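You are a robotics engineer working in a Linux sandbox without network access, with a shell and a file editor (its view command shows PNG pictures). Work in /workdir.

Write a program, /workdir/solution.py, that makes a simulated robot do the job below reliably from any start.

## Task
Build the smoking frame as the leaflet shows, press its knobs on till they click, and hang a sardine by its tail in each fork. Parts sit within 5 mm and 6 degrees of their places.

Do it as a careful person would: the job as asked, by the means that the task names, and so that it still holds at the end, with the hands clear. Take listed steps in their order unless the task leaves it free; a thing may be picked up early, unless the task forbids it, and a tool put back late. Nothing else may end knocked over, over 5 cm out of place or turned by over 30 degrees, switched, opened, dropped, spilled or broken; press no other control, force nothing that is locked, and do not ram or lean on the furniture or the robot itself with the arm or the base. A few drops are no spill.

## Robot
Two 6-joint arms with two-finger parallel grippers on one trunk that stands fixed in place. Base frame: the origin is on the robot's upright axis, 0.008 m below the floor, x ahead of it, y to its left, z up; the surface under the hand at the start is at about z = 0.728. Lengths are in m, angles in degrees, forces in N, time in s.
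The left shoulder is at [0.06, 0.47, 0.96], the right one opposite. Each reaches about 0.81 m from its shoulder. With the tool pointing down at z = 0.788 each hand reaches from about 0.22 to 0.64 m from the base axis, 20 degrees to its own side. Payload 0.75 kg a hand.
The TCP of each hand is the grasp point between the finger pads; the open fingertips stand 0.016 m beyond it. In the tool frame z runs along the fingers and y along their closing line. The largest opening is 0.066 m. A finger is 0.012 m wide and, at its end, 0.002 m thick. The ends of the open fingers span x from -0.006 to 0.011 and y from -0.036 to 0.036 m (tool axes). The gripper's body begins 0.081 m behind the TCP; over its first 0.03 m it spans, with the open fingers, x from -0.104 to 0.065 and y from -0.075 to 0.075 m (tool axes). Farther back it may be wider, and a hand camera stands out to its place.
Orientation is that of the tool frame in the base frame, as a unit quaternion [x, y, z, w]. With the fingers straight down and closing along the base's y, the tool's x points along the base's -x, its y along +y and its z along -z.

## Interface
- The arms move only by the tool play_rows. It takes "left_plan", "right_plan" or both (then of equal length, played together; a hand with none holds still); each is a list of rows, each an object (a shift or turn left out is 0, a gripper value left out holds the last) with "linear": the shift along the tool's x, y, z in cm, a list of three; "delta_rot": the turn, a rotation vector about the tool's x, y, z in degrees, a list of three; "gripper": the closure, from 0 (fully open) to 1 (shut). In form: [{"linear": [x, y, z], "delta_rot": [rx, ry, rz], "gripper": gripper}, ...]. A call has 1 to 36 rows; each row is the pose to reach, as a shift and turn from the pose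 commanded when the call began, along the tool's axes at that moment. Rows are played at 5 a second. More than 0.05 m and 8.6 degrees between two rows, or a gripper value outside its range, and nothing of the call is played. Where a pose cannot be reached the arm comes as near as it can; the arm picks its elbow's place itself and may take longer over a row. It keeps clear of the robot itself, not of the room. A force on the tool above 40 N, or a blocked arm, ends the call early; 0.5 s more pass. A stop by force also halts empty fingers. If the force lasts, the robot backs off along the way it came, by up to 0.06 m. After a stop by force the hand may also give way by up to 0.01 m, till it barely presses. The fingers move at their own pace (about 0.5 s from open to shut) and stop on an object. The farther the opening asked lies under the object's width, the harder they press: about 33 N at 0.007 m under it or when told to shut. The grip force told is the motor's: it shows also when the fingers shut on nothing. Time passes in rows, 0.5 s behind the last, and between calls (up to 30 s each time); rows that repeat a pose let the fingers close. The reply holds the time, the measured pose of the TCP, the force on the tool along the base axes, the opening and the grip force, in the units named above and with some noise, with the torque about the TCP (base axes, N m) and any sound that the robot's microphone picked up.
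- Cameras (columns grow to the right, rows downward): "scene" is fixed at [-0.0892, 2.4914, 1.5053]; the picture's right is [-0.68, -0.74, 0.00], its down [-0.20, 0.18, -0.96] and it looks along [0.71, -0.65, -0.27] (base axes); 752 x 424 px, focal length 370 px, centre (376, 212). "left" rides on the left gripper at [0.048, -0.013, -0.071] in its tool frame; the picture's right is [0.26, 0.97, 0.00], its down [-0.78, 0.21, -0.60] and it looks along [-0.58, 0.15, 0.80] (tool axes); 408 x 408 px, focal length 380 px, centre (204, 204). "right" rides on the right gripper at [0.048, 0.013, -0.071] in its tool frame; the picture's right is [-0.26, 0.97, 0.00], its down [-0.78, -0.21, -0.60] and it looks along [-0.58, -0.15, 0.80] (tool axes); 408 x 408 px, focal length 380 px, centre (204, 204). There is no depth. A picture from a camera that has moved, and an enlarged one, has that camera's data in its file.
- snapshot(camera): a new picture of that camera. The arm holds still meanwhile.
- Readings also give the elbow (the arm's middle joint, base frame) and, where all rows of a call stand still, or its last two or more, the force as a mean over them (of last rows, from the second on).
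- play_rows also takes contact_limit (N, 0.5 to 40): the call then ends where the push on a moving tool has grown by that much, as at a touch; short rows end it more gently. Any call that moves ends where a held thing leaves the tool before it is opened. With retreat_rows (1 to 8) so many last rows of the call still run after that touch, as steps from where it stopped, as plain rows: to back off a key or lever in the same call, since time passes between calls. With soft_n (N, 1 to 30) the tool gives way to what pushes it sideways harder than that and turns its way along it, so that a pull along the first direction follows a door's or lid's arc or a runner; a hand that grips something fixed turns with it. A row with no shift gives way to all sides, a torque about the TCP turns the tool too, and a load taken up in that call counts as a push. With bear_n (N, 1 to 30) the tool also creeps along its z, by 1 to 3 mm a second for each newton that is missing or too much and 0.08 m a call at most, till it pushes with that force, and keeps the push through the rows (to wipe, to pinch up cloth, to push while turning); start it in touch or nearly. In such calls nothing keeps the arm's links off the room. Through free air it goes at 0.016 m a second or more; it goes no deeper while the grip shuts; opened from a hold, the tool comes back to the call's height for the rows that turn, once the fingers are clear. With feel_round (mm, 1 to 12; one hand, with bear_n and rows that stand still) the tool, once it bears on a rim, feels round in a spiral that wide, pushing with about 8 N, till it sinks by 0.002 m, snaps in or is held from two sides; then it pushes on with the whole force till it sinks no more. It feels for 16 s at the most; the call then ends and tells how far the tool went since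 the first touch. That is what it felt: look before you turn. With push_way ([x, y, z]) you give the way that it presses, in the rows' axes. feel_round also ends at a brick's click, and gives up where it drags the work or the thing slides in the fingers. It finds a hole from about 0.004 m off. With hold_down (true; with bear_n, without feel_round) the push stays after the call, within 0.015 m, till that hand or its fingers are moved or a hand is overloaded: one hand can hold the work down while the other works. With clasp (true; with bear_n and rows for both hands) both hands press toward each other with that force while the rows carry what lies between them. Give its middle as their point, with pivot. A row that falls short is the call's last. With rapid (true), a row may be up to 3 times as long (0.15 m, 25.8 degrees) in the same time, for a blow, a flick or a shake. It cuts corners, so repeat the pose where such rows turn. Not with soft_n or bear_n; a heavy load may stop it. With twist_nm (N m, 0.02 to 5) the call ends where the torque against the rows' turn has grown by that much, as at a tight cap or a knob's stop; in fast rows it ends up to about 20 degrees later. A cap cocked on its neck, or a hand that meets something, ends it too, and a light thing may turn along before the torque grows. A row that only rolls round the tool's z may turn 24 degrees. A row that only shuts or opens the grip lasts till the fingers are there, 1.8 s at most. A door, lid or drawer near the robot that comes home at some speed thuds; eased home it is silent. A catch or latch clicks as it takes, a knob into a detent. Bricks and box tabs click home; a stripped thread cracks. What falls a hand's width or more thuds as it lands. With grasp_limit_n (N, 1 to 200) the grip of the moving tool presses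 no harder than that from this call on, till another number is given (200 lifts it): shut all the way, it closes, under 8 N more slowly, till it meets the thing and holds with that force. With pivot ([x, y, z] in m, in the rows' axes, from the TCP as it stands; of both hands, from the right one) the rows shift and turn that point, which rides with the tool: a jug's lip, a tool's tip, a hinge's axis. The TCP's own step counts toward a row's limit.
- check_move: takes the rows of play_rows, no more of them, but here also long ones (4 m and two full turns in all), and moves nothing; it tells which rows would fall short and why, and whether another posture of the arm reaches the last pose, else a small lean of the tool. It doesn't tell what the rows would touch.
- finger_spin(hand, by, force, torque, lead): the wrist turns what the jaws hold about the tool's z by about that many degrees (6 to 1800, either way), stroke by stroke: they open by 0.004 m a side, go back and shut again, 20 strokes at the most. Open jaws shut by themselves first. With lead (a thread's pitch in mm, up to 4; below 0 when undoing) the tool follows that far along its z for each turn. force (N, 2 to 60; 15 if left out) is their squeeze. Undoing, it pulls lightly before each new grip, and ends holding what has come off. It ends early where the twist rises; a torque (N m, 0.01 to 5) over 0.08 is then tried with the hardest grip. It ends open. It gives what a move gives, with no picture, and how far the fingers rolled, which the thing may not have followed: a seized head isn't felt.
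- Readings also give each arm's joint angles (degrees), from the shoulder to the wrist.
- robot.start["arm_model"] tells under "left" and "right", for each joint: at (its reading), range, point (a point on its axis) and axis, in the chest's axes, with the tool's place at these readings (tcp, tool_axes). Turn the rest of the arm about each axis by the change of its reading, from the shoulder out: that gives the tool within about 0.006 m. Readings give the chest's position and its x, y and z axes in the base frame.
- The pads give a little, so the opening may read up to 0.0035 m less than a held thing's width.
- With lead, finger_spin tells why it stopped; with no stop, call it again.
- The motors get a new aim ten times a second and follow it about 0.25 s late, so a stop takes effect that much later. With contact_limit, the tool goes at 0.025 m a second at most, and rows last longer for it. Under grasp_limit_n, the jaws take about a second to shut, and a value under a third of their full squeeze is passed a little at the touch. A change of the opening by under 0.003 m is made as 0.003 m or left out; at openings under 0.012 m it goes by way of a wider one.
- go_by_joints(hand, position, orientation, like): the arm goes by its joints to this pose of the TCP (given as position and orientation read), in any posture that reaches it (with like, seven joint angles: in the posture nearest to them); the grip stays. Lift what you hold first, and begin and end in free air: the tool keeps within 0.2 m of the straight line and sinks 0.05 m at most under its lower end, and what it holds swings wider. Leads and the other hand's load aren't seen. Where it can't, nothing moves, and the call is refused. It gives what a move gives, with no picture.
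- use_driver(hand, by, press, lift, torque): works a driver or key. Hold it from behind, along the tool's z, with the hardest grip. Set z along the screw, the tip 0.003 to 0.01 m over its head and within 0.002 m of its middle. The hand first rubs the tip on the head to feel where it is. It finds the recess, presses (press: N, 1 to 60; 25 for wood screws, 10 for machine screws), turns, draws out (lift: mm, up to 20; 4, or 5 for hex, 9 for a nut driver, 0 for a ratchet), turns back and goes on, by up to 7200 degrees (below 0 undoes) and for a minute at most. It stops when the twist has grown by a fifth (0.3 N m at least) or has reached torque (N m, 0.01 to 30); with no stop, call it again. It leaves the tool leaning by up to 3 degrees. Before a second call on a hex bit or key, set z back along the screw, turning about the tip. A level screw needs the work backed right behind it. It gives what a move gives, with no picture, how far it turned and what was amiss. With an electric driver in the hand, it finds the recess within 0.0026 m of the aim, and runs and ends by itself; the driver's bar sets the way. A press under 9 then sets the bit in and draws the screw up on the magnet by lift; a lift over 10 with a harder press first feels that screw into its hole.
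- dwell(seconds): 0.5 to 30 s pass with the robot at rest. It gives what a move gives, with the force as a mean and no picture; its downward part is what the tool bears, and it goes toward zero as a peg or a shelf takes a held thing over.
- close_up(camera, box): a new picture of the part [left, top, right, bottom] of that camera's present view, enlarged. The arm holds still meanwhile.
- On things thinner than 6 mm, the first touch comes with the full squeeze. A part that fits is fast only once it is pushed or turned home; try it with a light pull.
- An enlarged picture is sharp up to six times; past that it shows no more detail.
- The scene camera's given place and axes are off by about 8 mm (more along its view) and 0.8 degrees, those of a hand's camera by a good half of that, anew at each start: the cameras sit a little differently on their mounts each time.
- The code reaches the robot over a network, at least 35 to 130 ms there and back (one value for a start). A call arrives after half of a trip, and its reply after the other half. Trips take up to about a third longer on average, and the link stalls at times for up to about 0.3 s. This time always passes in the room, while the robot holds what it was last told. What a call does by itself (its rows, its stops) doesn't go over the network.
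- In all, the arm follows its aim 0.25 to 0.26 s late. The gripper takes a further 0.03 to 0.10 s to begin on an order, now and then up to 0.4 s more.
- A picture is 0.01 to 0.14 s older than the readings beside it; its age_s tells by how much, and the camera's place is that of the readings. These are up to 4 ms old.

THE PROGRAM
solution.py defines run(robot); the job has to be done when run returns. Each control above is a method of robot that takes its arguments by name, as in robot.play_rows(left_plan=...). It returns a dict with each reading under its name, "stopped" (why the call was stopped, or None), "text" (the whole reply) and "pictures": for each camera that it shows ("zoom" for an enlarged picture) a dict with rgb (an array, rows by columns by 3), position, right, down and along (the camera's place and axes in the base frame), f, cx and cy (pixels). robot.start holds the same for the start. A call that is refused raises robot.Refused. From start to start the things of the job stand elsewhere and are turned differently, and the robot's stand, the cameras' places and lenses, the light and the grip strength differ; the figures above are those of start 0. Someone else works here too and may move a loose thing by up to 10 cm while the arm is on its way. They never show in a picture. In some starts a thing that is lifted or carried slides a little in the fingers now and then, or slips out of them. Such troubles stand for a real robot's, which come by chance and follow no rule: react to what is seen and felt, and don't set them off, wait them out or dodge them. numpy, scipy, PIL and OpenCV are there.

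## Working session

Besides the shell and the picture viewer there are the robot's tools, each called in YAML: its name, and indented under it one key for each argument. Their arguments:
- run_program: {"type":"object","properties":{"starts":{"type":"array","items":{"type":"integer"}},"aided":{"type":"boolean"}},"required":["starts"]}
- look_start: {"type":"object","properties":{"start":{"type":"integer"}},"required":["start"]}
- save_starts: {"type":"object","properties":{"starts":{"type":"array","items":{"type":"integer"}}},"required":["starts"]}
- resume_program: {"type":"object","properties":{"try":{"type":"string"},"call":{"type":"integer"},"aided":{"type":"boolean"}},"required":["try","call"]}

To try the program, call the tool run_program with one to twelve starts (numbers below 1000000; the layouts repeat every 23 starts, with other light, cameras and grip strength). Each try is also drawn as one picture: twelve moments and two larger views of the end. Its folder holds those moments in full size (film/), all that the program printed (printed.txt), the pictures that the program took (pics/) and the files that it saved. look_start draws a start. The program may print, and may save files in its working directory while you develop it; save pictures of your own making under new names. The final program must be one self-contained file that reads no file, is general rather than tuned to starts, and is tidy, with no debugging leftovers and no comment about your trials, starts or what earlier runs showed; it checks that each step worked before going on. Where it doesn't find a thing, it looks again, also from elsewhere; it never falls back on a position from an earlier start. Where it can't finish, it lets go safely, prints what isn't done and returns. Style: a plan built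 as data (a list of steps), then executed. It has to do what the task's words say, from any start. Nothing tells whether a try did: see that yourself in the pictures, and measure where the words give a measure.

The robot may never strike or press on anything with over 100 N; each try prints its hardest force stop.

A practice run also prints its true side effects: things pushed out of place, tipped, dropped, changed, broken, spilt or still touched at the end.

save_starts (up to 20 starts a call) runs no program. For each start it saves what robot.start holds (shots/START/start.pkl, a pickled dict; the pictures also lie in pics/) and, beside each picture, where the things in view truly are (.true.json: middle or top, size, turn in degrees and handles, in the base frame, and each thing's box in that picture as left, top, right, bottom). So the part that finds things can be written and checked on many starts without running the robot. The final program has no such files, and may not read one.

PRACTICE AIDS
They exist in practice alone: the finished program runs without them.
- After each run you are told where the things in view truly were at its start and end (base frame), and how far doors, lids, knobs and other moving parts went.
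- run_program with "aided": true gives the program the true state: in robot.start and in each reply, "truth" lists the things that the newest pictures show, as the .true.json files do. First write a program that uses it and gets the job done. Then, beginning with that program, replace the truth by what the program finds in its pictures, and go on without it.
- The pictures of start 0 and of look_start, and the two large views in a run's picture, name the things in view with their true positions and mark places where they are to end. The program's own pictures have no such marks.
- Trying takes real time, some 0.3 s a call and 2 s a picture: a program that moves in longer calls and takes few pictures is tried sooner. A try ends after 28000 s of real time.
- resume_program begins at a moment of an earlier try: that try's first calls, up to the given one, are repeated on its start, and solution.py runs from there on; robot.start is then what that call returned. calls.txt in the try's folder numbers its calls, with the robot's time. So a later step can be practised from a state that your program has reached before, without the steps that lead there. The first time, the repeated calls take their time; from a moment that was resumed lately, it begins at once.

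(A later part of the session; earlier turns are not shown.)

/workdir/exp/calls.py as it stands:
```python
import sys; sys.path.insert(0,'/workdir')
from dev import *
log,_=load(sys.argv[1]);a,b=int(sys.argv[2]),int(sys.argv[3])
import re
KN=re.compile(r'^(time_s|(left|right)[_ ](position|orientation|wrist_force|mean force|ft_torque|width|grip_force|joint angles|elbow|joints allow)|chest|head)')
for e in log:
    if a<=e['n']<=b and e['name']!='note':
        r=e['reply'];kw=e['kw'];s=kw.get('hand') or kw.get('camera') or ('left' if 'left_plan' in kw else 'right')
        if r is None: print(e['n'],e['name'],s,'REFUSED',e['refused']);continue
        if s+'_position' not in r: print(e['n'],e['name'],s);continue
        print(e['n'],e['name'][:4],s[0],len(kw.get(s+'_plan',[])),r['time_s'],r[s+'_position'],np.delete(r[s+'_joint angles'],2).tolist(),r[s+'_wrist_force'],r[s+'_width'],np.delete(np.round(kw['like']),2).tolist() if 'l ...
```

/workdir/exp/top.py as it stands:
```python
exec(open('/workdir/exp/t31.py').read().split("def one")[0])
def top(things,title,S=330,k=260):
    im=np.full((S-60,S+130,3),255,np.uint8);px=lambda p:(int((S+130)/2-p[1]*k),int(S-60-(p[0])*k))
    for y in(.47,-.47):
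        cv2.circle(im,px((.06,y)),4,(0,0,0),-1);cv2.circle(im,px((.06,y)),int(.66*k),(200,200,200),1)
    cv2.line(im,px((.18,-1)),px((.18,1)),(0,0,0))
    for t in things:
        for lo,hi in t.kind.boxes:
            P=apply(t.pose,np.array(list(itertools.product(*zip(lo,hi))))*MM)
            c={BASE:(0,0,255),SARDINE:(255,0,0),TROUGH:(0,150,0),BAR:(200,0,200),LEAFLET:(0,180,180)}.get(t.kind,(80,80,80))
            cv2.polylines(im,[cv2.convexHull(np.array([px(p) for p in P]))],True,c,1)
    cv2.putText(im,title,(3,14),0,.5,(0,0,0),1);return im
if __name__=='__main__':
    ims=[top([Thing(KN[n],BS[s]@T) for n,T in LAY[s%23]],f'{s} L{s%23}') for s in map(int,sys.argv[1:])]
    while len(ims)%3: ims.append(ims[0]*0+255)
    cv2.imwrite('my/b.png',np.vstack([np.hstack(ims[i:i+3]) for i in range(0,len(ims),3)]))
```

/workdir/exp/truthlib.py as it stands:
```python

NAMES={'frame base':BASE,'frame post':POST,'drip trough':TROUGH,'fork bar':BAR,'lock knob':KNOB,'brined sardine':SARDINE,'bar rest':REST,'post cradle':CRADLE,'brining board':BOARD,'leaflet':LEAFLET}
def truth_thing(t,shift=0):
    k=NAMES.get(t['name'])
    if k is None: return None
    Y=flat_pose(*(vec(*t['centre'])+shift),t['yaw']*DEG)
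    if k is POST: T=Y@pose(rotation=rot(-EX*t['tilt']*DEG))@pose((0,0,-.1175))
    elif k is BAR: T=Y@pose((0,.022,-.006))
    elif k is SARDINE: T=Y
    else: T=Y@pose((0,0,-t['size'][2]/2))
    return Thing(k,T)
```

```bash
cd /workdir; cat src/j_work.py
```

```text
# ---------------------------------------------------------------------------
# Doing the steps
# ---------------------------------------------------------------------------

class Job:
    TRIES = 14
    LOOKS = (0.5, 0), (0.44, 0.3), (0.36, 0.8)   # for each look, the score that counts as seen and how much wider it is

    def __init__(self, robot):
        self.eyes = Finder(robot)
        self.room = self.eyes.room
        self.planner = Planner(self.room)
        self.frame = Frame()
        self.lost = []
        self.errand, self.fumbles = None, 0   # the choice by which the held thing was taken, and how often it was offered up

    def reach(self, choice):
        """Bring the fingers to a thing, after a last look at it; returns the tool's pose there."""
        arm, thing, grip = choice.arm, choice.thing, choice.grip
        self.eyes.park(self.room.other(arm))
        self.eyes.travel(arm, choice.pick.postures[0])
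        built_in = thing in self.frame.whole()
        start, local = (inv(thing.pose) @ arm.kin.forward(q) for q in choice.pick.postures[:2])
        fit = self.eyes.measure([arm.snapshot()], thing, pose((thing.pose @ local)[:3, 3]), (3, 3, 0.7, 0, 0, 1.5), keep=built_in)
        if norm(fit.x[:3]) > (10 if built_in else 7) * MM:
            raise Lost(thing) if built_in or fit.score < 0.6 else Trouble("it lies elsewhere")
        tool = arm.kin.within_reach(fit.pose @ local)
        near, arm.way_out = between(tool, fit.pose @ start, 1 / 3), [fit.pose @ start]
        arm.line(near, grip=grip.opening)
        arm.settle(near, frame=tool[:3, :3])
        arm.line(tool, step=0.005)
        arm.settle(tool, (1.5, 1, 1), (1.5, 1.5, 1.5), frame=tool[:3, :3], tries=2)
        return tool

    def gather(self, arm, grip, tool):
        """Narrow the fingers on a sardine by stages, while their tips come down to where it lies."""
        widths = np.linspace(grip.opening, grip.width + 5 * MM, 4)
        for wider, width in zip(widths, [*widths[1:], widths[-1]]):
            sink = min(self.room.headroom(tool, wider), self.room.headroom(tool, width), 12 * MM) + (-MM if wider > width else MM)
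            arm.line(shifted(tool, -sink * EZ), grip=width, free=False, grasp_limit_n=SARDINE.squeeze)

    def slide(self, choice, parts):
        """Draw some joined parts over the table."""
        arm, grip = choice.arm, choice.grip
        print('  slide', arm.side, choice.thing.kind.name, round(choice.cost, 1), (grip.tool[:3, 3] / MM).round(), np.arcsin(grip.tool[2, :2]) / DEG, (choice.pick.postures[1] / DEG).round(), 'call', self.eyes.robot.n)  # DEBUG
        tool = self.reach(choice)
        if choice.thing.kind is SARDINE:
            self.gather(arm, grip, tool)
        self.lost.append(parts[0])
        arm.shut(choice.thing.kind.squeeze)
        before = arm.tool
        if arm.width > 0.4 * grip.width - MM:
            arm.haul([before @ T for T in choice.pick.way])
        change = flat_pose(*arm.tool[:2, 3], 0, yaw_of(arm.tool @ inv(before))) @ flat_pose(*-before[:2, 3], 0, 0)
        for part in parts:
            part.pose = change @ part.pose
        print('  slid', parts[0].pose[:3, 3], yaw_of(parts[0].pose) / DEG)  # DEBUG
        arm.way_out = [arm.tool @ BACK_OFF]
        arm.open(grip.opening)
        arm.withdraw()

    def push(self, choice, force):
        """Move a thing over the table with the fingertips, which bear down with this force meanwhile."""
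        arm, thing = choice.arm, choice.thing
        print('  slide PUSH', arm.side, thing.kind.name, round(choice.cost, 1), (choice.grip.tool[:3, 3] / MM).round(), (choice.pick.postures[1] / DEG).round(), 'call', self.eyes.robot.n)  # DEBUG
        tool = self.reach(choice)
        self.lost += [min(self.room.all(BOARD), key=lambda board: norm(board.middle - thing.middle), default=thing), thing]
        arm.stroke([tool @ T for T in choice.pick.way], FINGERTIP, force)
        thing.pose = shifted(thing.pose, (arm.tool - tool)[:3, 3] * (1, 1, 0))
        arm.way_out = [shifted(arm.tool, 0.05 * EZ)]
        arm.withdraw()

    def draw(self, choice):
        """Slide a loose thing as planned, or as a closer look at it suggests."""
        if self.eyes.inspect(choice.thing) < 0.42:
            raise Lost(choice.thing)
        choice = self.planner.draw_nearer([choice.thing]) or choice
        if choice.grip.width:
            self.slide(choice, [choice.thing])
        else:
            self.push(choice, 4)

    def tidy(self, step):
        """Push back a board that a sardine took along."""
        if step.tries < 5 and (choice := cheapest(map(self.planner.shove, self.room.all(BOARD)))):
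            self.push(choice, 0)
        else:
            step.done = True

    def take(self, choice):
        """Grip a thing and lift it."""
        arm, thing = choice.arm, choice.thing
        tool = self.reach(choice)
        arm.held, thing.grip, self.errand, self.fumbles = thing, choice.grip, choice, 0
        arm.shut(thing.kind.squeeze)
        arm.check_hold()
        arm.line(*lifted(tool))
        arm.way_out = []

    def clear(self, step):
        """Lay aside a thing that bars the base's way, or that the posts would bar the way to."""
        if arm := self.room.holder():
            self.set_down(arm, self.planner.aside(self.errand, self.frame) or self.errand.pick)
        things = self.planner.hemmed_in(self.frame) if step.tries < 5 else []
        holds = (cheapest(self.planner.holds(thing)) for thing in things)
        if hold := next((hold for hold in holds if hold and self.planner.aside(hold, self.frame)), None):
            self.take(hold)
        elif drag := self.planner.draw_nearer([thing for thing in things if thing.kind is TROUGH]):
            self.draw(drag)
        else:
            step.done = True

    def awkward(self, steps, choice):
        """Whether the frame should stand elsewhere for these steps, while it can still be slid."""
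        if steps[0].kind is POST:
            return self.frame.end_on()
        if steps[0].kind is BAR and not self.frame.faces_away():
            return not choice or choice.cost > 6
        return not self.frame.parts(SARDINE) and not all(any(cost < 6.5 for cost, _, _ in self.planner.puts(step)) for step in steps)

    def fetch(self, step):
        """Take up a thing for the step or, where the hands don't reach, slide it or the frame nearer."""
        planner, frame = self.planner, self.frame
        steps = [other for other in frame.steps if other.kind is step.kind and not other.thing]
        things = [thing for thing in self.room.all(step.kind) if thing not in frame.whole()]
        if not things:
            self.eyes.complete()
            raise Missing(f"no {step.kind.name} was at hand")
        pairs = planner.match(steps, things)
        handiest, _, choice = next((pair for pair in pairs if pair[2] or pair[0].urgent()), pairs[0])
        step.x, handiest.x = handiest.x, step.x
        if step.tries < 5 and self.awkward(steps, choice) and (drag := planner.bring_round(frame)):
            self.slide(drag, frame.whole())
            return
        if not choice:
            choice = planner.roundabout(step, [thing for _, thing, _ in pairs], math.inf)
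        elif choice.put.cost > 4 + 2 * step.tries:
            choice = planner.roundabout(step, [choice.thing], choice.put.cost - 2) or choice
        if choice:
            self.take(choice)
        elif drag := planner.draw_nearer(things):
            self.draw(drag)
        elif not frame.parts(SARDINE) and (drag := planner.bring_round(frame)):
            self.slide(drag, frame.whole())
        else:
            raise Trouble("no hand can bring it")

    def compare(self, watcher, step, thing, expected, sigma):
        """Measure a thing against its place; expected() tells its likely pose and the frame of sigma."""
        used = []
        for least, widening in self.LOOKS:
            spots = [spot + widening * (spot - spot.mean(0)) for spot in step.spots(thing)]
            pictures = self.eyes.photograph(watcher, [thing] + step.mates(), spots, step.rises, used)
            measure = functools.partial(self.eyes.measure, pictures, least=least)
            used += pictures
            try:
                step.sight_place(measure)
                thing.pose, frame = expected()
                return measure(thing, frame, sigma)
            except Lost as lost:
                missing = lost.thing
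        raise Lost(missing)

    def observe(self, arm, step):
        """Let the other hand's camera find how the held thing stands to its place."""
        arm.check_hold()
        thing = arm.held
        thing.pose = arm.tool @ inv(thing.grip.tool)
        self.compare(self.room.other(arm), step, thing, lambda: (thing.pose, arm.tool @ offset(z=10)), step.slip)
        thing.grip = thing.grip._replace(tool=inv(thing.pose) @ arm.tool)

    @staticmethod
    def feel_toward(arm, start, end):
        """Go on in short stages; False if something stands in the way."""
        stages = math.ceil(gap(start, end)[0] / 0.011)
        for k in range(stages):
            goal = between(start, end, (k + 1) / stages)
            arm.line(goal, step=0.0025, free=False)
            lag = (goal - arm.tool)[:3, 3] @ unit((end - start)[:3, 3])
            print('   lag', round(lag / MM, 1), ((goal - arm.tool)[:3, 3] / MM).round(1), arm.force)  # DEBUG
            if lag > 5 * MM:
                return False
        return True

    def put(self, arm, step, option):
        """Bring the held thing into its place."""
        thing, way = arm.held, option.way
        tools = functools.partial(step.tools, thing=thing)
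        self.eyes.travel(arm, option.postures[0])
        arm.bound_for = option.postures
        self.observe(arm, step)
        if np.any(vec(*gap(arm.tool, tools(way.path)[0])) > (15 * MM, 10 * DEG)):
            raise Trouble("it has shifted in the hand")
        entry = tools(way.entry)
        if entry:
            for tool in entry + tools(way.core)[:1]:
                arm.line(tool)
                arm.way_out.insert(0, tool)
            self.observe(arm, step)
        for _ in range(4):
            hover, gate, end = tools(way.core)
            distance, angle = gap(arm.tool, hover)
            print('  hover off', round(distance / MM, 1), round(angle / DEG, 1))  # DEBUG
            if distance < 8 * MM and angle < 6 * DEG:
                arm.way_out = [gate, hover] + entry[::-1]
                arm.line(hover, gate, step=0.004)
                arm.settle(gate, step.slack, step.twist_slack, apply(inv(thing.grip.tool), vec(*step.tip) * MM), step.place()[:3, :3])
                if self.feel_toward(arm, gate, end):
                    self.observe(arm, step)
                    miss = norm(thing.point(*step.tip) - apply(step.place() @ way.core[-1], vec(*step.tip) * MM))
                    print('  end off', round(miss / MM, 1), vec(*gap(arm.tool, tools(way.core)[-1])) / (MM, DEG))  # DEBUG
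                    if miss < 6 * MM:
                        break
                arm.line(gate, free=False)
            arm.line(hover)
            arm.way_out = entry[::-1]
            self.observe(arm, step)
        else:
            raise Trouble("it does not go in")
        if way.close:
            arm.line(*tools(way.close), step=0.003, turn=2 * DEG, free=False)

    def let_go(self, arm):
        thing = arm.held
        thing.pose = arm.tool @ inv(thing.grip.tool)
        arm.open(thing.grip.opening)
        arm.held, arm.bound_for, arm.way_out = None, [], [arm.tool @ BACK_OFF]
        arm.withdraw()

    def set_down(self, arm, option):
        """Lay the held thing on the mat."""
        tool = option.way @ arm.held.grip.tool
        self.eyes.travel(arm, option.postures[-1])
        arm.way_out = lifted(tool)
        arm.line(lifted(tool)[0], shifted(tool, 11 * MM * EZ))
        self.feel_toward(arm, shifted(tool, 11 * MM * EZ), shifted(tool, MM * EZ))
        self.let_go(arm)

    def confirm(self, step):
        """Look whether a thing that was let go sits in its place."""
        thing = step.thing

        def expected():
            seat = step.seat(thing)
            return seat, pose(apply(seat, vec(*step.tip) * MM), step.place()[:3, :3])
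        try:
            miss = self.compare(step.watcher, step, thing, expected, step.play).x[:6] / np.repeat((MM, DEG), 3)
        except Lost as lost:
            if lost.thing is not thing:
                raise
            self.eyes.relocate(thing)
            step.thing = None
            raise Trouble("it has fallen") from None
        print('  sits', miss.round(1))  # DEBUG
        if np.any(np.abs(miss) > step.allowed):
            step.thing = None
            raise Trouble("it sits askew")
        if step.kind is SARDINE and miss[1] < -5:
            if step.redone < 2 and self.hang_deeper(step):
                return
            thing.pose = step.seat(thing)
        step.done = True

    def hang_deeper(self, step):
        """Grip a sardine that hangs far out on its fork again and carry it inward; False if the hand can't."""
        arm, sardine = self.room.other(step.watcher), step.thing
        step.redone += 1
        option, tool = self.planner.putting(arm, step)(sardine.grip), sardine.pose @ sardine.grip.tool
        approach = option and self.planner.rate(arm, [tool @ BACK_OFF, tool], sardine.grip.opening, self.room.gauge(without=[sardine]))
        if approach:
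            tool = self.reach(Choice(0, arm, sardine, sardine.grip, approach))
            arm.held = sardine
            with contextlib.suppress(Trouble):
                arm.shut(SARDINE.squeeze)
                arm.line(shifted(tool, 2 * MM * EZ), *step.tools(option.way.close, sardine), step=0.003, free=False)
            self.let_go(arm)
        return bool(approach)

    def attempt(self, step):
        """Take up a thing for the step and put it in its place or, if that hand can't, hand it over."""
        if not self.room.holder():
            self.fetch(step)
        arm = self.room.holder()
        if not arm:
            return
        thing = arm.held
        self.eyes.park(self.room.other(arm))
        option = self.errand.put and self.planner.putting(arm, step)(thing.grip)
        print('  put', step.x, arm.side, option and (round(option.cost, 1), (option.postures[-2] / DEG).round()), 'call', self.eyes.robot.n)  # DEBUG
        self.fumbles += 1
        if option and self.fumbles % 3:
            self.put(arm, step, option)
            step.thing, step.watcher = thing, self.room.other(arm)
            self.let_go(arm)
            self.frame.reopen(Review)
        else:
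            relay = self.planner.relay(step, [self.errand._replace(grip=thing.grip)])
            self.set_down(arm, relay[1] if relay else self.errand.pick)

    def bring(self, step):
        if not step.thing:
            self.attempt(step)
        if step.thing:
            self.confirm(step)

    def press(self, step):
        """Press a knob on with the fingertips till it clicks; one that has clicked before may still be fast."""
        choice = self.planner.pressing(self.frame.part(KNOB, step.x))
        arm, point = choice.arm, apply(inv(choice.grip.tool), (KNOB_HEIGHT + 6) * MM * EZ)
        print('  press', arm.side, round(choice.cost, 1), (choice.pick.postures[1] / DEG).round())  # DEBUG
        above = self.reach(choice)
        arm.way_out.insert(0, above)
        touching = shifted(above, -8 * MM * EZ)
        arm.line(touching, step=0.003, free=False)
        step.force = arm.press(touching, point, step.force + 9 if step.force else 60) or step.force
        arm.withdraw()
        if not step.force:
            raise Trouble("it did not click")
        step.done = True

    def review(self, step):
        """Have each sardine looked at once more, since hanging one may upset another."""
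        self.frame.reopen(HangSardine)
        step.done = True

    def recover(self):
        """Draw the hands back into free air, and find again what has moved or fallen."""
        for arm in self.room.arms:
            arm.bound_for = []
            if arm.held and not arm.holds():
                self.lost.append(arm.held)
                self.let_go(arm)
            arm.withdraw()
        while self.lost:
            thing = self.lost[0]
            if thing in self.frame.whole():
                group = self.frame.group([self.frame.base] + self.frame.parts(TROUGH))
                group.members = self.frame.whole()
                self.eyes.relocate(group)
                self.frame.move(group.pose, group.members)
            elif not any(arm.held is thing for arm in self.room.arms):
                self.eyes.relocate(thing)
            self.lost = [other for other in self.lost if other is not thing]

    def build(self):
        self.frame.base = self.eyes.survey()
        while self.frame.open_steps():
            step = self.frame.open_steps()[0]
            if step.tries >= self.TRIES:
                raise Trouble(f"{step} keeps failing")
            self.planner.whim = 0.7 * max(step.tries - 1, 0)
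            step.tries += 0.5
            print(step, 'try', step.tries, 'call', self.eyes.robot.n)  # DEBUG
            try:
                self.recover()
                getattr(self, step.action)(step)
            except Trouble as trouble:
                print(f"{step}: {trouble}")
                step.tries += self.TRIES / 3 if isinstance(trouble, Missing) else 0.5
                if isinstance(trouble, Lost):
                    self.lost.append(trouble.thing.members[0])
            if step.done:
                step.tries = 0
            if not self.room.holder() and any([arm.hear("pop") for arm in self.room.arms]):
                print("A knob has come loose")
                self.frame.reopen(SetKnob, PressKnob)

    def clear_hands(self):
        """Put back what is still held, and take both hands away."""
        for arm in sorted(self.room.arms, key=lambda arm: bool(arm.held)):
            with contextlib.suppress(Trouble):
                arm.withdraw()
                if arm.held:
                    self.set_down(arm, self.errand.pick)
            with contextlib.suppress(Trouble):
                self.eyes.park(arm)


def run(robot):
    job = Job(robot)
    try:
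        job.build()
    except Trouble as trouble:
        print(f"Giving up: {trouble}")
    job.clear_hands()
    for step in job.frame.open_steps():
        print(f"Not done: {step}")
```

```bash
cd /workdir; cat src/g_eyes.py; cat exp/o.sh; sed -n '/call 951/,$p' runs/037_start1605/out.txt | head -60
```

```text
class Eyes(Lookout):
    """Close looks at things that are known roughly."""

    def screens(self, arm, without=()):
        """The shapes, with their poses, that may hide something from this arm's camera."""
        other = self.room.other(arm)
        fingers = [(FINGERS[side], other.tool @ pose((0, side * other.width / 2, 0))) for side in FINGERS]
        things = [(t.kind.shape, t.pose) for t in self.room.things if t not in without and t.kind.shape.solids]
        return [(HAND, other.tool)] + fingers + things

    def stands(self, arm, subjects, spots, rises, used):
        """Two postures, other than the used ones, from which the camera sees the spots from ways well apart."""
        middles = np.array([spot.mean(0) for spot in spots])
        probes, owners = [], []
        for thing, spot in itertools.product(subjects, spots):
            points = apply(thing.pose, thing.kind.shape.outline(apply(inv(thing.pose), arm.kin.shoulder))[0])
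            points = points[norm(points - spot.mean(0)) < 0.6 * norm(spot - spot.mean(0)).max()]
            if len(points):
                probes.append(self.rng.choice(points, 20))
                owners += [thing] * 20
        probes, target, other = np.vstack(probes), middles.mean(0), self.room.other(arm)
        screens = [(shape, inv(T), np.array([T is not thing.pose for thing in owners])) for shape, T in self.screens(arm)]
        links = self.room.balls(other, other.q, other.width)[len(Room.GRIPPER):]

        def merit(camera):
            eye = camera[:3, 3]
            hidden = ~arm.lens.shows(apply(inv(camera), probes))
            hidden |= (cdist(np.linspace(eye, target, 20), links[:, :3]) < links[:, 3] + 0.01).any()
            for shape, T, foreign in screens:
                hidden |= shape.hides(apply(T, eye), apply(T, probes), MM) & foreign
            hidden = hidden.reshape(-1, 20).mean(1)
            framed = arm.lens.shows(apply(inv(camera), np.vstack(spots))).mean()
            rise = np.arcsin(unit(eye - middles)[:, 2]) / DEG
            astray = np.abs(rise - np.clip(rise, *rises)).max() / 15
            return 2 * framed - 3 * (hidden.mean() + hidden.max()) - 2 * norm(eye - middles).max() - astray

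        far = max(0.55, norm(target - arm.kin.shoulder) - 0.3)
        postures = [arm.q] * int(arm.steady(arm.q)) + self.viewpoints(arm, target, (0.2, far), rises[1], rises[0], 120)
        if not postures:
            raise Trouble(f"the {arm.side} arm has nowhere to look from")
        cameras, postures = np.array([arm.kin.forward(q) @ arm.mount() for q in postures]), np.array(postures)
        merits = np.array([merit(camera) for camera in cameras])
        for picture in used:
            merits -= 0.5 * np.exp(-(norm(cameras[:, :3, 3] - picture.camera[:3, 3]) / 0.08) ** 2)
        ways = unit(cameras[:, :3, 3] - middles[:, None])
        apart = np.sqrt(np.clip(1 - (ways @ ways.transpose(0, 2, 1)) ** 2, 0, 0.75)).min(0)
        first = merits - 0.25 * np.abs(postures - arm.q).max(1)
        pairs = first[:, None] + merits + 4 * apart - 0.25 * cdist(postures, postures, "chebyshev")
        return list(postures[list(np.unravel_index(pairs.argmax(), pairs.shape))])

    def photograph(self, arm, subjects, spots, rises, used=()):
        """A close picture of each spot from each of two new stands."""
        for attempt in range(3):
            pictures = []
            try:
                for q in self.stands(arm, subjects, spots, rises, used):
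                    if np.abs(q - arm.q).max() > DEG:
                        self.travel(arm, q)
                    pictures += [arm.close_up(spot) for spot in spots]
                return pictures
            except Trouble:
                if attempt == 2:
                    raise

    def measure(self, pictures, thing, frame, sigma, least=0.45, keep=False):
        """Fit a thing to pictures, within about sigma in a frame, and update its pose unless that is to be kept."""
        screens = self.screens(pictures[0].arm, thing.members)
        fit = Fit(thing.kind.shape, pictures, thing.pose, frame, sigma, screens)
        if fit.score < 0.6:
            wide = Fit(thing.kind.shape, pictures, thing.pose, frame, np.minimum(5 * vec(*sigma), 20), screens)
            fit = wide if wide.score > max(fit.score + 0.1, 0.45) else fit
        if fit.score < least:
            raise Lost(thing)
        if not keep:
            thing.pose = fit.pose
        return fit


class Finder(Eyes):
    """Finds things whose places are not known."""

    # How many there are of each kind, and how high above the table they are kept (mm).
    STOCK = {BOARD: (2, 0), BAR: (1, REST_HEIGHT), TROUGH: (2, 0), CRADLE: (2, 0), SARDINE: (6, 5), POST: (2, 10), KNOB: (2, 0)}
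    BLACK = CRADLE, KNOB
    MAT = vec(600, 350)   # half its size
    daylight = None       # how bright the mat shows

    def mark_out(self, pictures):
        """Find the mat and the leaflet's stand on it; whatever lies well beyond the mat is kept clear of."""
        room, chart = self.room, Chart((0.15, -1.1), (1.1, 1.1), 0.005)
        plain = chart.plain(pictures, room.table)
        green = ndimage.binary_opening(plain < -0.5, iterations=3)
        (x, y, yaw), = chart.patches(green.astype(np.float32), self.MAT * MM, 1)
        green &= chart.distances(bundle([block(flat_pose(x, y, 0, yaw), (*-self.MAT, -1), (*self.MAT, 1))]), 0) < 0.04
        centre, size, angle = cv2.minAreaRect(chart.xy[green].astype(np.float32))
        mat, half = flat_pose(*centre, room.table, angle * DEG), vec(*size) / 2 / MM
        room.mat = bundle([block(mat, (*-half, -999), (*half, 999))])
        (_, right), (far, left) = chart.xy[green].min(0) / MM - 100, chart.xy[green].max(0) / MM + 100
        room.unknown = room.unseen(left, 2000) + room.unseen(-2000, right) + room.unseen(right, left, far)
        plain[chart.distances(room.mat, room.table) > 0] = -1
        plain[chart.distances(bundle(room.all(BASE)[0].blocks()), room.table) < 0.01] = -1
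        (x, y, yaw), = chart.patches(np.sign(plain - 0.8), vec(0.21, 0.095), 1)
        room.things.append(Thing(LEAFLET, flat_pose(x, y, room.table, yaw)))
        self.daylight = np.median(np.concatenate([p.rgb.max(2)[greenness(p.smooth) > 0.99] for p in pictures]))

    def lightness(self, rgb):
        """0 on black things and 1 on all others."""
        return np.clip((rgb.max(-1) / self.daylight - 0.45) / 0.2, 0, 1)

    def is_black(self, thing, pictures):
        points = thing.balls()[:, :3]
        return sum((0.5 - self.lightness(p.sample(p.project(points)))) @ sharpness(p, p.camera, points) for p in pictures) > 0

    def cradled(self, where):
        """Whether a post in this pose lies along a cradle."""
        return any(all(cradle.covers(apply(where, z * MM * EZ)) for z in (80, 150)) for cradle in self.room.all(CRADLE))

    def guesses(self, kind, where):
        """Poses near this one in which a thing may lie, each with its sigma and what it lacks in likelihood; the likely ones first."""
        middle, table = Thing(kind, where).middle, self.room.table
        poses = [turned(where, EZ * turn, middle) for turn in ((0, math.pi) if kind in (POST, SARDINE) else (0,))]
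        aboard = any(board.covers(middle) for board in self.room.all(BOARD))
        ground = table + BOARD_HEIGHT * MM * aboard
        for T in poses:
            if kind is SARDINE and aboard:
                yield flat_pose(*T[:2, 3], ground + 9 * MM, yaw_of(T)), (4, 4, 0.5, 1, 0.5, 3), 0
            elif kind is POST and self.cradled(T):
                yield shifted(T, (table + 17.5 * MM - middle[2]) * EZ), (0.5, 4, 4, 2, 0.3, 0), -0.15
            else:
                yield T, (4, 4, 4) + kind.sway, -0.08 * (kind is CRADLE)
        for T in poses if kind is SARDINE else ():
            yield flat_pose(*T[:2, 3], ground + 17.5 * MM, yaw_of(T)) @ spin(EX, 90), (4, 1, 4, 5, 3, 1), 0.1

    def examine(self, kind, where, pictures, without):
        """The score of a thing near this pose in the pictures, and the thing."""
        views = sorted(pictures, key=lambda p: -sharpness(p, p.camera, apply(where, kind.balls[:, :3])).mean())[:5]
        screens = [(t.kind.shape, t.pose) for t in self.room.things if t.kind.shape.solids and t not in without]
        score, thing = -1, None
        for guess, sigma, handicap in self.guesses(kind, where):
            if handicap > 0 and not 0.25 < score < 0.72:
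                break
            fit = Fit(kind.shape, views, guess, pose(Thing(kind, guess).middle, guess[:3, :3]), sigma, screens)
            if fit.score - handicap > score:
                score, thing = fit.score - handicap, Thing(kind, fit.pose)
        return score * (kind is POST or self.is_black(thing, views) == (kind in self.BLACK)), thing

    def inspect(self, thing, without=()):
        """Measure a thing in close pictures; returns its score."""
        arm = min(self.arms, key=lambda arm: norm(arm.kin.shoulder - thing.middle) + bool(arm.held))
        self.park(self.room.other(arm))
        score, seen = self.examine(thing.kind, thing.pose, self.photograph(arm, [thing], [thing.extent()], (45, 90)), [thing, *without])
        print('     inspected', round(score, 2), seen.middle, ((seen.pose - thing.pose)[:3, 3] / MM).round(1), np.arcsin(seen.pose[2, :2]) / DEG)  # DEBUG
        if score > 0.42:
            thing.pose = seen.pose
        return score

    def search(self, kind, rests, chart, pictures, count, least, without=(), anywhere=False):
        """Up to so many things of a kind, not known yet, that rest so above the table and have the least score."""
        room = self.room
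        rivals = [t for t in room.things if t not in without and (t.kind not in (BOARD, REST) or t.kind is kind)]
        allowed = chart.distances(room.mat, room.table) < -0.012
        if not anywhere:
            allowed &= chart.distances(bundle(b for t in rivals for b in t.blocks()), room.table + 0.007) > 0.012
        ground = self.lightness if kind in self.BLACK else greenness
        guesses = [where for rest in rests for where in chart.matches(pictures, ground, kind, shifted(rest, room.table * EZ), allowed, count + 2)]
        if kind is POST:
            guesses += [cradle.pose @ offset(x, 0, 10) @ POST.rests[0] for cradle in room.all(CRADLE) for x in both_ways(12.5)]
        found, spare_looks = [], 2
        for score, thing in sorted((self.examine(kind, where, pictures, without) for where in guesses), key=lambda pair: -pair[0]):
            inside = np.mean(distances(bundle(b for t in rivals + found for b in t.blocks()), thing.balls()[:, :3]) < 0)
            if score > 0.35: print('   ', kind.name, round(score, 2), round(inside, 2), thing.middle)  # DEBUG
            if score > 0.25 and inside < 0.2 and len(found) < count and spare_looks:
                if score < 0.55:
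                    with contextlib.suppress(Trouble):
                        score = self.inspect(thing, without)
                if score > least:
                    found.append(thing)
                else:
                    spare_looks -= 1
        return found

    def take_stock(self, chart, pictures, least):
        """Add the things that the pictures show; True if none is missing."""
        room = self.room
        for kind, (count, height) in self.STOCK.items():
            if len(room.all(kind)) < count:
                room.things += self.search(kind, [offset(z=height) @ kind.rests[0]], chart, pictures, count - len(room.all(kind)), least)
        for bar in room.all(BAR)[len(room.all(REST)):]:
            room.things.append(Thing(REST, flat_pose(*bar.pose[:2, 3], room.table, yaw_of(bar.pose))))
        return all(len(room.all(kind)) == count for kind, (count, _) in self.STOCK.items())

    def complete(self, pictures=()):
        """Find all that is still unknown on the table, with new looks for what is missing."""
        room, pictures = self.room, list(pictures)
        middle = room.all(BASE)[0].pose[1, 3]
        low, high = (0.16, middle - 0.68), (0.88, middle + 0.68)
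        for least in (0.5, 0.46, 0.42):
            pictures += self.sweep(Chart(low, high, 0.03).points(room.table).reshape(-1, 3), 18)
            if room.mat is None:
                self.mark_out(pictures)
            if self.take_stock(Chart(low, high, 0.003), pictures, least):
                break

    def survey(self):
        """Calibrate the arms and find everything; returns the frame's base."""
        base = Thing(BASE, self.calibrate())
        self.room.things.append(base)
        self.complete(self.album[2:])
        self.album.clear()
        return base

    def relocate(self, thing):
        """Look for a thing round where it was last, farther and farther out."""
        room, kind = self.room, thing.kind
        rests = [offset(z=height) @ rest for height in sorted({0, self.STOCK.get(kind, (1, 0))[1]}) for rest in kind.rests]
        reach = np.ptp(thing.extent(0), axis=0).max() / 2
        for radius, views, least in ((0.11, 5, 0.52), (0.25, 9, 0.48), (1.2, 20, 0.44)):
            low = np.maximum(thing.middle[:2] - radius - reach, (0.15, -0.9))
            high = np.minimum(thing.middle[:2] + radius + reach, (1.0, 1.0))
            points = Chart(low, high, 0.03).points(room.table).reshape(-1, 3)
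            pictures = self.sweep(points[(distances(room.mat, points) < 0) & (cdist(points[:, :2], thing.balls()[:, :2]).min(1) < radius)], views)
            found = self.search(kind, rests, Chart(low, high, 0.003), pictures, 1, least, thing.members, anywhere=radius < 1)
            if found:
                thing.pose = found[0].pose
                return
        raise Missing(f"the {kind.name} is nowhere to be seen")
#!/bin/bash
# brief view of a run's output: o.sh run [from-pattern]
D=/workdir/runs/$1; [ -d $D ] || D=$(ls -d $D*); for d in $D; do echo "== $(basename $d)"; sed -n "/${2:-.}/,\$p" $d/out.txt | grep -vE "^    (settle|[a-z ]+ [01]\.[0-9]+ [01]\.)" | grep -vE "${3:-^$}" | sed 's/np.float64//; s/ mm along the frame//g; s/array//; s/  */ /g' | cut -c1-170; done
  slide right sardine 2.8 [-67.   5.   6.] [-38.8388 -23.6217] [ 27.  56.  66.  33.  40. -66.] call 951
    fit 954 sardine [-0.6 -2.4  0.1  0.   0.  -0.5] 0.7
    settle 2 0.95
    settle 0 0.9
    shut 14.9
   haul [1.3 0.9 8.7] [-0.05 -3.36  0.45  0.1   0.11 -0.01] [ 7.3  4.  -3.9] 0.0147
   haul [ 1.2 -2.4  2.2] [-0.41 -4.87  1.93  0.42  0.05 -0.05] [ 6.9  3.5 -5. ] 0.0147
   haul [-0.4  1.6 -0. ] [-0.13 -5.3   2.81  0.38 -0.14 -0.06] [ 7.1  3.5 -3.3] 0.0145
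   haul [ 1.9 -1.2  0.7] [-0.32 -5.38  2.63  0.43 -0.2  -0.1 ] [ 6.7  2.8 -4.2] 0.0145
   haul [0.6 1.  0.3] [-0.25 -4.43  0.59  0.18 -0.03 -0.06] [ 5.2  3.1 -4. ] 0.0145
  slid [ 0.572  -0.1026  0.7341] 94.87692186618662
the sardine at -145 mm along the frame try 1.5 call 971
  sweep 5 984
  sweep 9 1004
    sardine 0.61 0.93 [0.4515 0.1914 0.7343]
    sardine 0.58 0.8 [0.4525 0.1886 0.7377]
    sardine 0.57 0.8 [0.4873 0.205  0.7378]
    sardine 0.57 0.8 [0.4873 0.205  0.7378]
  sweep 21 1048
the sardine at -145 mm along the frame: the sardine is nowhere to be seen
the sardine at -145 mm along the frame try 6.666666666666667 call 1048
  sweep 4 1058
  sweep 9 1079
     inspected 0.32 [0.4308 0.1679 0.7385] [-0.9  6.6  0.6] [-2.2193 84.8535]
     inspected 0.32 [0.4837 0.1572 0.7379] [-1.8  9.1  1.4] [-3.6039 86.2768]
  sweep 21 1134
     inspected 0.19 [0.3652 0.0912 0.7389] [-3.6  0.8 -0.1] [-0.2137  0.6117]
the sardine at -145 mm along the frame: the sardine is nowhere to be seen
the sardine at -145 mm along the frame try 11.833333333333334 call 1139
  sweep 5 1150
  sweep 10 1173
    sardine 0.6 0.8 [0.454  0.1906 0.7334]
    sardine 0.58 0.8 [0.4936 0.2046 0.7378]
    sardine 0.58 0.8 [0.4874 0.2023 0.7379]
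    sardine 0.44 0.13 [0.424  0.1661 0.7379]
     inspected 0.24 [0.4234 0.1764 0.7369] [-0.6 10.4 -1. ] [-2.0699 72.5842]
    sardine 0.43 0.4 [0.4376 0.1391 0.7277]
    sardine 0.41 0.07 [0.4589 0.1812 0.7376]
     inspected 0.55 [0.4586 0.1887 0.73  ] [ 0.1  7.7 -7.6] [-6.0646 83.4185]
the sardine at -145 mm along the frame: no hand can bring it
the sardine at -145 mm along the frame try 12.833333333333334 call 1181
the sardine at -145 mm along the frame: no hand can bring it
the sardine at -145 mm along the frame try 13.833333333333334 call 1181
the sardine at -145 mm along the frame: no hand can bring it
Giving up: the sardine at -145 mm along the frame keeps failing
END 1182 cpu 419
Not done: the sardine at -145 mm along the frame
Not done: the return of the boards
Not done: the last look at the sardines
```

```bash
cd /workdir; ls runs/037_start1605 runs/037_start1605/film; cat exp/state.py; cat exp/t55.py; cat exp/plan.py
```

```text
runs/037_start1605:
calls.txt
film
film.png
imgs.pkl
log.pkl
out.txt
pics
printed.txt
solution.py

runs/037_start1605/film:
00_0s.png
01_54s.png
02_138s.png
03_231s.png
04_410s.png
05_641s.png
06_980s.png
07_1210s.png
08_1498s.png
09_1847s.png
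10_2418s.png
11_2867s.png
import os; os.environ['OMP_NUM_THREADS']='1';os.environ['OPENBLAS_NUM_THREADS']='1'
import sys; sys.path.insert(0,'/workdir')
from off import *
exec(open('/workdir/exp/truthlib.py').read())
KN={k.name:k for k in NAMES.values()}
def job(run,call=10**9):
    log,pics=load(run);J=Job(Fake(log,pics));R=J.room
    S=[e['kw'] for e in log if e['name']=='note' and 'state' in e['kw'] and e['n']<=call][-1]
    R.things=[Thing(KN[n],T) for n,T,g in S['state']];R.mat,R.unknown,R.table=S['mat'],S['unknown'],S['table']
    for t,(n,T,g) in zip(R.things,S['state']): t.grip=g and Grip(*g)
    for s,k in zip(J.frame.steps,S['steps']):
        if k is not None: s.thing=R.things[k];s.done=True
    J.frame.base=R.all(BASE)[0]
    for s in J.frame.steps:
        if s.thing:
            x=apply(inv(J.frame.base.pose),s.thing.middle)[0]/MM;o=min([o for o in J.frame.steps if o.kind is s.kind],key=lambda o:abs(o.x-x));s.x,o.x=o.x,s.x
    for a in R.arms:
        d=dict(S['arms'][a.side]);a.learn(d.pop('errors'));h=d.pop('held');a.__dict__.update(d);a.held=None if h is None else R.things[h]
    return J
def say(c):
    if not c: return None
    T=c.thing.pose@c.grip.tool
    return f'{c.arm.side} {c.thing.kind.name} cost {c.cost:.1f} at {(c.grip.tool[:3,3]/MM).round()} skew {math.degrees(math.atan(-c.grip.tool[0,1]/(c.grip.tool[1,1]+1e-9))):.0f} lean/roll {(np.arcsin(T[2,:2])/DEG).round()} q {(c.pick.postures[1]/DEG).round()}'+(f' n {len(c.pick.way)}' if isinstance(c.pick.way,list) else '')
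exec(open('/workdir/exp/state.py').read())
for a in sys.argv[1:]:
    r,_,n=a.partition(':');J=job(r,int(n or 10**9));t0=time.time()
    for t in J.room.all(SARDINE):
        if t not in J.frame.whole(): print(a,t.pose[:3,3].round(3),round(yaw_of(t.pose)/DEG),say(J.planner.draw_nearer([t])),round(time.time()-t0,1))
exec(open('/workdir/exp/state.py').read())
exec('def top'+open('/workdir/exp/top.py').read().split('def top')[1].split("if __name__")[0])
ims=[]
for a in sys.argv[1:]:
    r,_,n=a.partition(':');J=job(r,int(n or 10**9));im=top(J.room.things,a,460,380)
    T,h=J.room.mat;P=apply(inv(T[0]),np.array([(1,1,0),(1,-1,0),(-1,-1,0),(-1,1,0)])*h[0])
    cv2.polylines(im,[np.array([(int(295-p[1]*380),int(400-p[0]*380)) for p in P])],True,(0,200,0),1);ims.append(im)
while len(ims)%2: ims.append(ims[0]*0+255)
cv2.imwrite('my/b.png',np.vstack([np.hstack(ims[i:i+2]) for i in range(0,len(ims),2)]))
```

```bash
cd /workdir; cat exp/pic.py; cat exp/show.py | head -40; python3 exp/calls.py 037_start1605 968 1005 2>&1 | cut -c1-150 | tail -40
```

```text
"""pic.py run n[:cam] ... : raw pictures"""
import sys; sys.path.insert(0,'/workdir')
from dev import *
import glob
out=[]
for a in sys.argv[1:]:
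    if 'start' in a: I=pickle.load(open(glob.glob(f'/workdir/runs/{a}/**/imgs.pkl',recursive=True)[0],'rb'));continue
    n,_,c=a.partition(':')
    for (k,cam),b in I.items():
        if k==int(n) and (cam[0]==c or not c and cam!='scene'):
            im=cv2.imdecode(np.frombuffer(b,np.uint8),1)
            if cam=='scene': im=im[120:340,270:490]
            im=cv2.resize(im,(350,350),interpolation=cv2.INTER_AREA);cv2.putText(im,f'{n} {cam}',(3,16),0,.6,(255,255,0),2);out.append(im)
mont('/workdir/my/a.png',out,4)
"""show.py run n[:kind] ... : overlays of the recorded fits at these calls"""
exec(open('/workdir/exp/refit.py').read().split("if __name__")[0])
out=[];cache={}
for arg in sys.argv[1:]:
    if not arg.isdigit() or len(arg)==3 and arg[0]=='0': run=arg;R=list(records(run));continue
    ims=None
    for n,r,make in R:
        if n==int(arg):
            ps,sc=make();k=KN[r['fit']];F=Fit(shape_of(r),ps,r['guess'],r['frame'],r['sigma'],sc)
            print(run,n,k.name,round(F.score,2),np.round(F.scores,2),(F.x[:6]/np.repeat((MM,DEG),3)).round(1),[len(s.at) for s in F.sightings])
            S=350
            if ims is None: ims=[cv2.resize(np.ascontiguousarray(p.rgb[...,::-1]),(S,S),interpolation=cv2.INTER_AREA) for p in ps]
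            for s,im in zip(F.sightings,ims):
                s.measure(F.x,4)
                for a,g in zip(s.at,s.support(F.x,1.5)):
                    u,v=np.round((a+.5)*S/s.picture.size[0]-.5).astype(int);im[v:v+1+(g<=.4),u:u+1+(g<=.4)]=(0,255,255) if g>0.4 else (0,0,255)
    cv2.putText(ims[0],arg,(3,16),0,.6,(255,255,0),2);out+=ims
mont('/workdir/my/a.png',out,4)
968 play r 6 2218.8 [0.5836, -0.17, 0.7549] [23.2, 53.1, 70.3, 33.6, 38.6, -71.7] [5.2, 3.1, -4.0] 0.0145  
969 play r 9 2221.1 [0.5827, -0.171, 0.753] [23.2, 53.1, 70.6, 33.7, 38.3, -71.9] [4.2, 1.9, -1.1] 0.0145  
970 play r 4 2222.7 [0.5828, -0.1714, 0.7528] [23.2, 53.1, 70.6, 33.5, 38.3, -71.9] [0.7, 0.3, -1.2] 0.0621  
971 play r 12 2225.7 [0.5718, -0.2008, 0.8028] [20.6, 43.8, 78.4, 33.4, 41.1, -73.3] [5.9, 3.2, -2.6] 0.0621  
972 play r 26 2231.6 [0.2759, -0.5332, 1.2109] [-15.3, -35.0, 95.0, -1.0, 93.8, -0.8] [2.2, 1.2, 4.1] 0.066  
973 go_b r 0 2232.3 [0.2762, -0.5332, 1.211] [-15.3, -35.0, 95.0, -1.0, 93.7, -0.8] [1.4, -0.7, 2.2] 0.066 [-15.0, -35.0, 95.0, -1.0, 93.0, -1.0] 
974 play l 28 2238.9 [0.4693, 0.0744, 1.0413] [53.8, 31.7, 53.8, -29.7, 78.3, -99.7] [-4.4, 5.6, -2.1] 0.066  
975 snapshot left
976 play l 9 2241.3 [0.5464, 0.0626, 1.0118] [47.9, 41.1, 44.7, -28.2, 67.8, -137.0] [-2.8, 3.3, -0.1] 0.066  
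977 snapshot left
978 play l 33 2248.7 [0.2773, 0.524, 1.2119] [-14.6, -35.6, 95.3, 0.7, 93.2, -3.0] [2.9, -0.7, 2.5] 0.066  
979 play r 22 2253.9 [0.5358, -0.099, 0.9639] [31.4, 33.3, 66.1, 24.9, 55.0, 97.4] [-7.0, -3.7, -1.3] 0.066  
980 snapshot right
981 play r 9 2256.4 [0.518, -0.2138, 1.0042] [27.0, 12.5, 91.1, 8.4, 43.2, 127.9] [5.5, 2.6, 0.4] 0.066  
982 snapshot right
983 play r 8 2258.6 [0.4813, -0.1075, 1.024] [39.9, 11.6, 94.8, 5.3, 25.2, 123.7] [4.2, 3.4, 0.9] 0.066  
984 snapshot right
985 play r 20 2276.0 [0.2764, -0.5328, 1.2117] [-14.8, -34.8, 94.7, -1.5, 94.0, -0.8] [0.1, -0.8, -2.3] 0.066  
986 play l 29 2282.7 [0.4487, 0.1623, 1.0603] [51.2, 12.5, 82.1, -36.3, 68.4, -98.0] [-2.9, 3.1, -1.3] 0.066  
987 snapshot left
988 play l 9 2285.2 [0.5967, 0.1176, 1.047] [38.8, 28.4, 66.4, -29.1, 39.1, -137.7] [-4.5, 4.5, -0.4] 0.066  
989 snapshot left
990 play l 11 2288.1 [0.3859, 0.0403, 1.0998] [71.9, 31.4, 57.0, -62.0, 89.9, -94.3] [-1.3, 6.3, -2.4] 0.066  
991 snapshot left
992 play l 11 2291.0 [0.44, 0.137, 1.1506] [52.3, 0.2, 89.6, -41.3, 47.5, -147.0] [1.8, -3.8, 2.2] 0.066  
993 snapshot left
994 play l 21 2295.8 [0.5188, 0.1002, 1.0328] [48.6, 38.2, 44.4, -30.4, 81.7, -49.5] [-6.6, 6.5, -2.1] 0.066  
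995 snapshot left
996 play l 22 2300.9 [0.2769, 0.525, 1.2125] [-14.8, -35.5, 95.1, 0.7, 93.4, -3.3] [0.8, 0.4, 2.6] 0.066  
997 play r 16 2305.0 [0.3926, -0.263, 0.9606] [12.2, 11.8, 104.3, 42.8, 76.3, 18.7] [0.8, 0.1, 1.6] 0.066  
998 snapshot right
999 play r 22 2310.1 [0.5412, -0.2517, 1.0678] [20.8, 4.4, 97.3, 19.5, 29.4, 155.3] [1.0, 0.6, -1.8] 0.066  
1000 snapshot right
1001 play r 10 2312.8 [0.6338, -0.1351, 0.9786] [33.0, 33.9, 71.2, -23.3, 23.8, 160.8] [-6.2, -3.3, -1.2] 0.066  
1002 snapshot right
1003 play r 13 2316.0 [0.3656, -0.0541, 0.9917] [46.3, 21.2, 77.4, 21.1, 67.1, 110.9] [4.9, 4.5, 0.5] 0.066  
1004 snapshot right
1005 play r 21 2332.1 [0.2769, -0.5302, 1.2099] [-14.3, -35.0, 95.1, -1.4, 93.7, -0.7] [2.8, 0.1, 3.1] 0.066  
```

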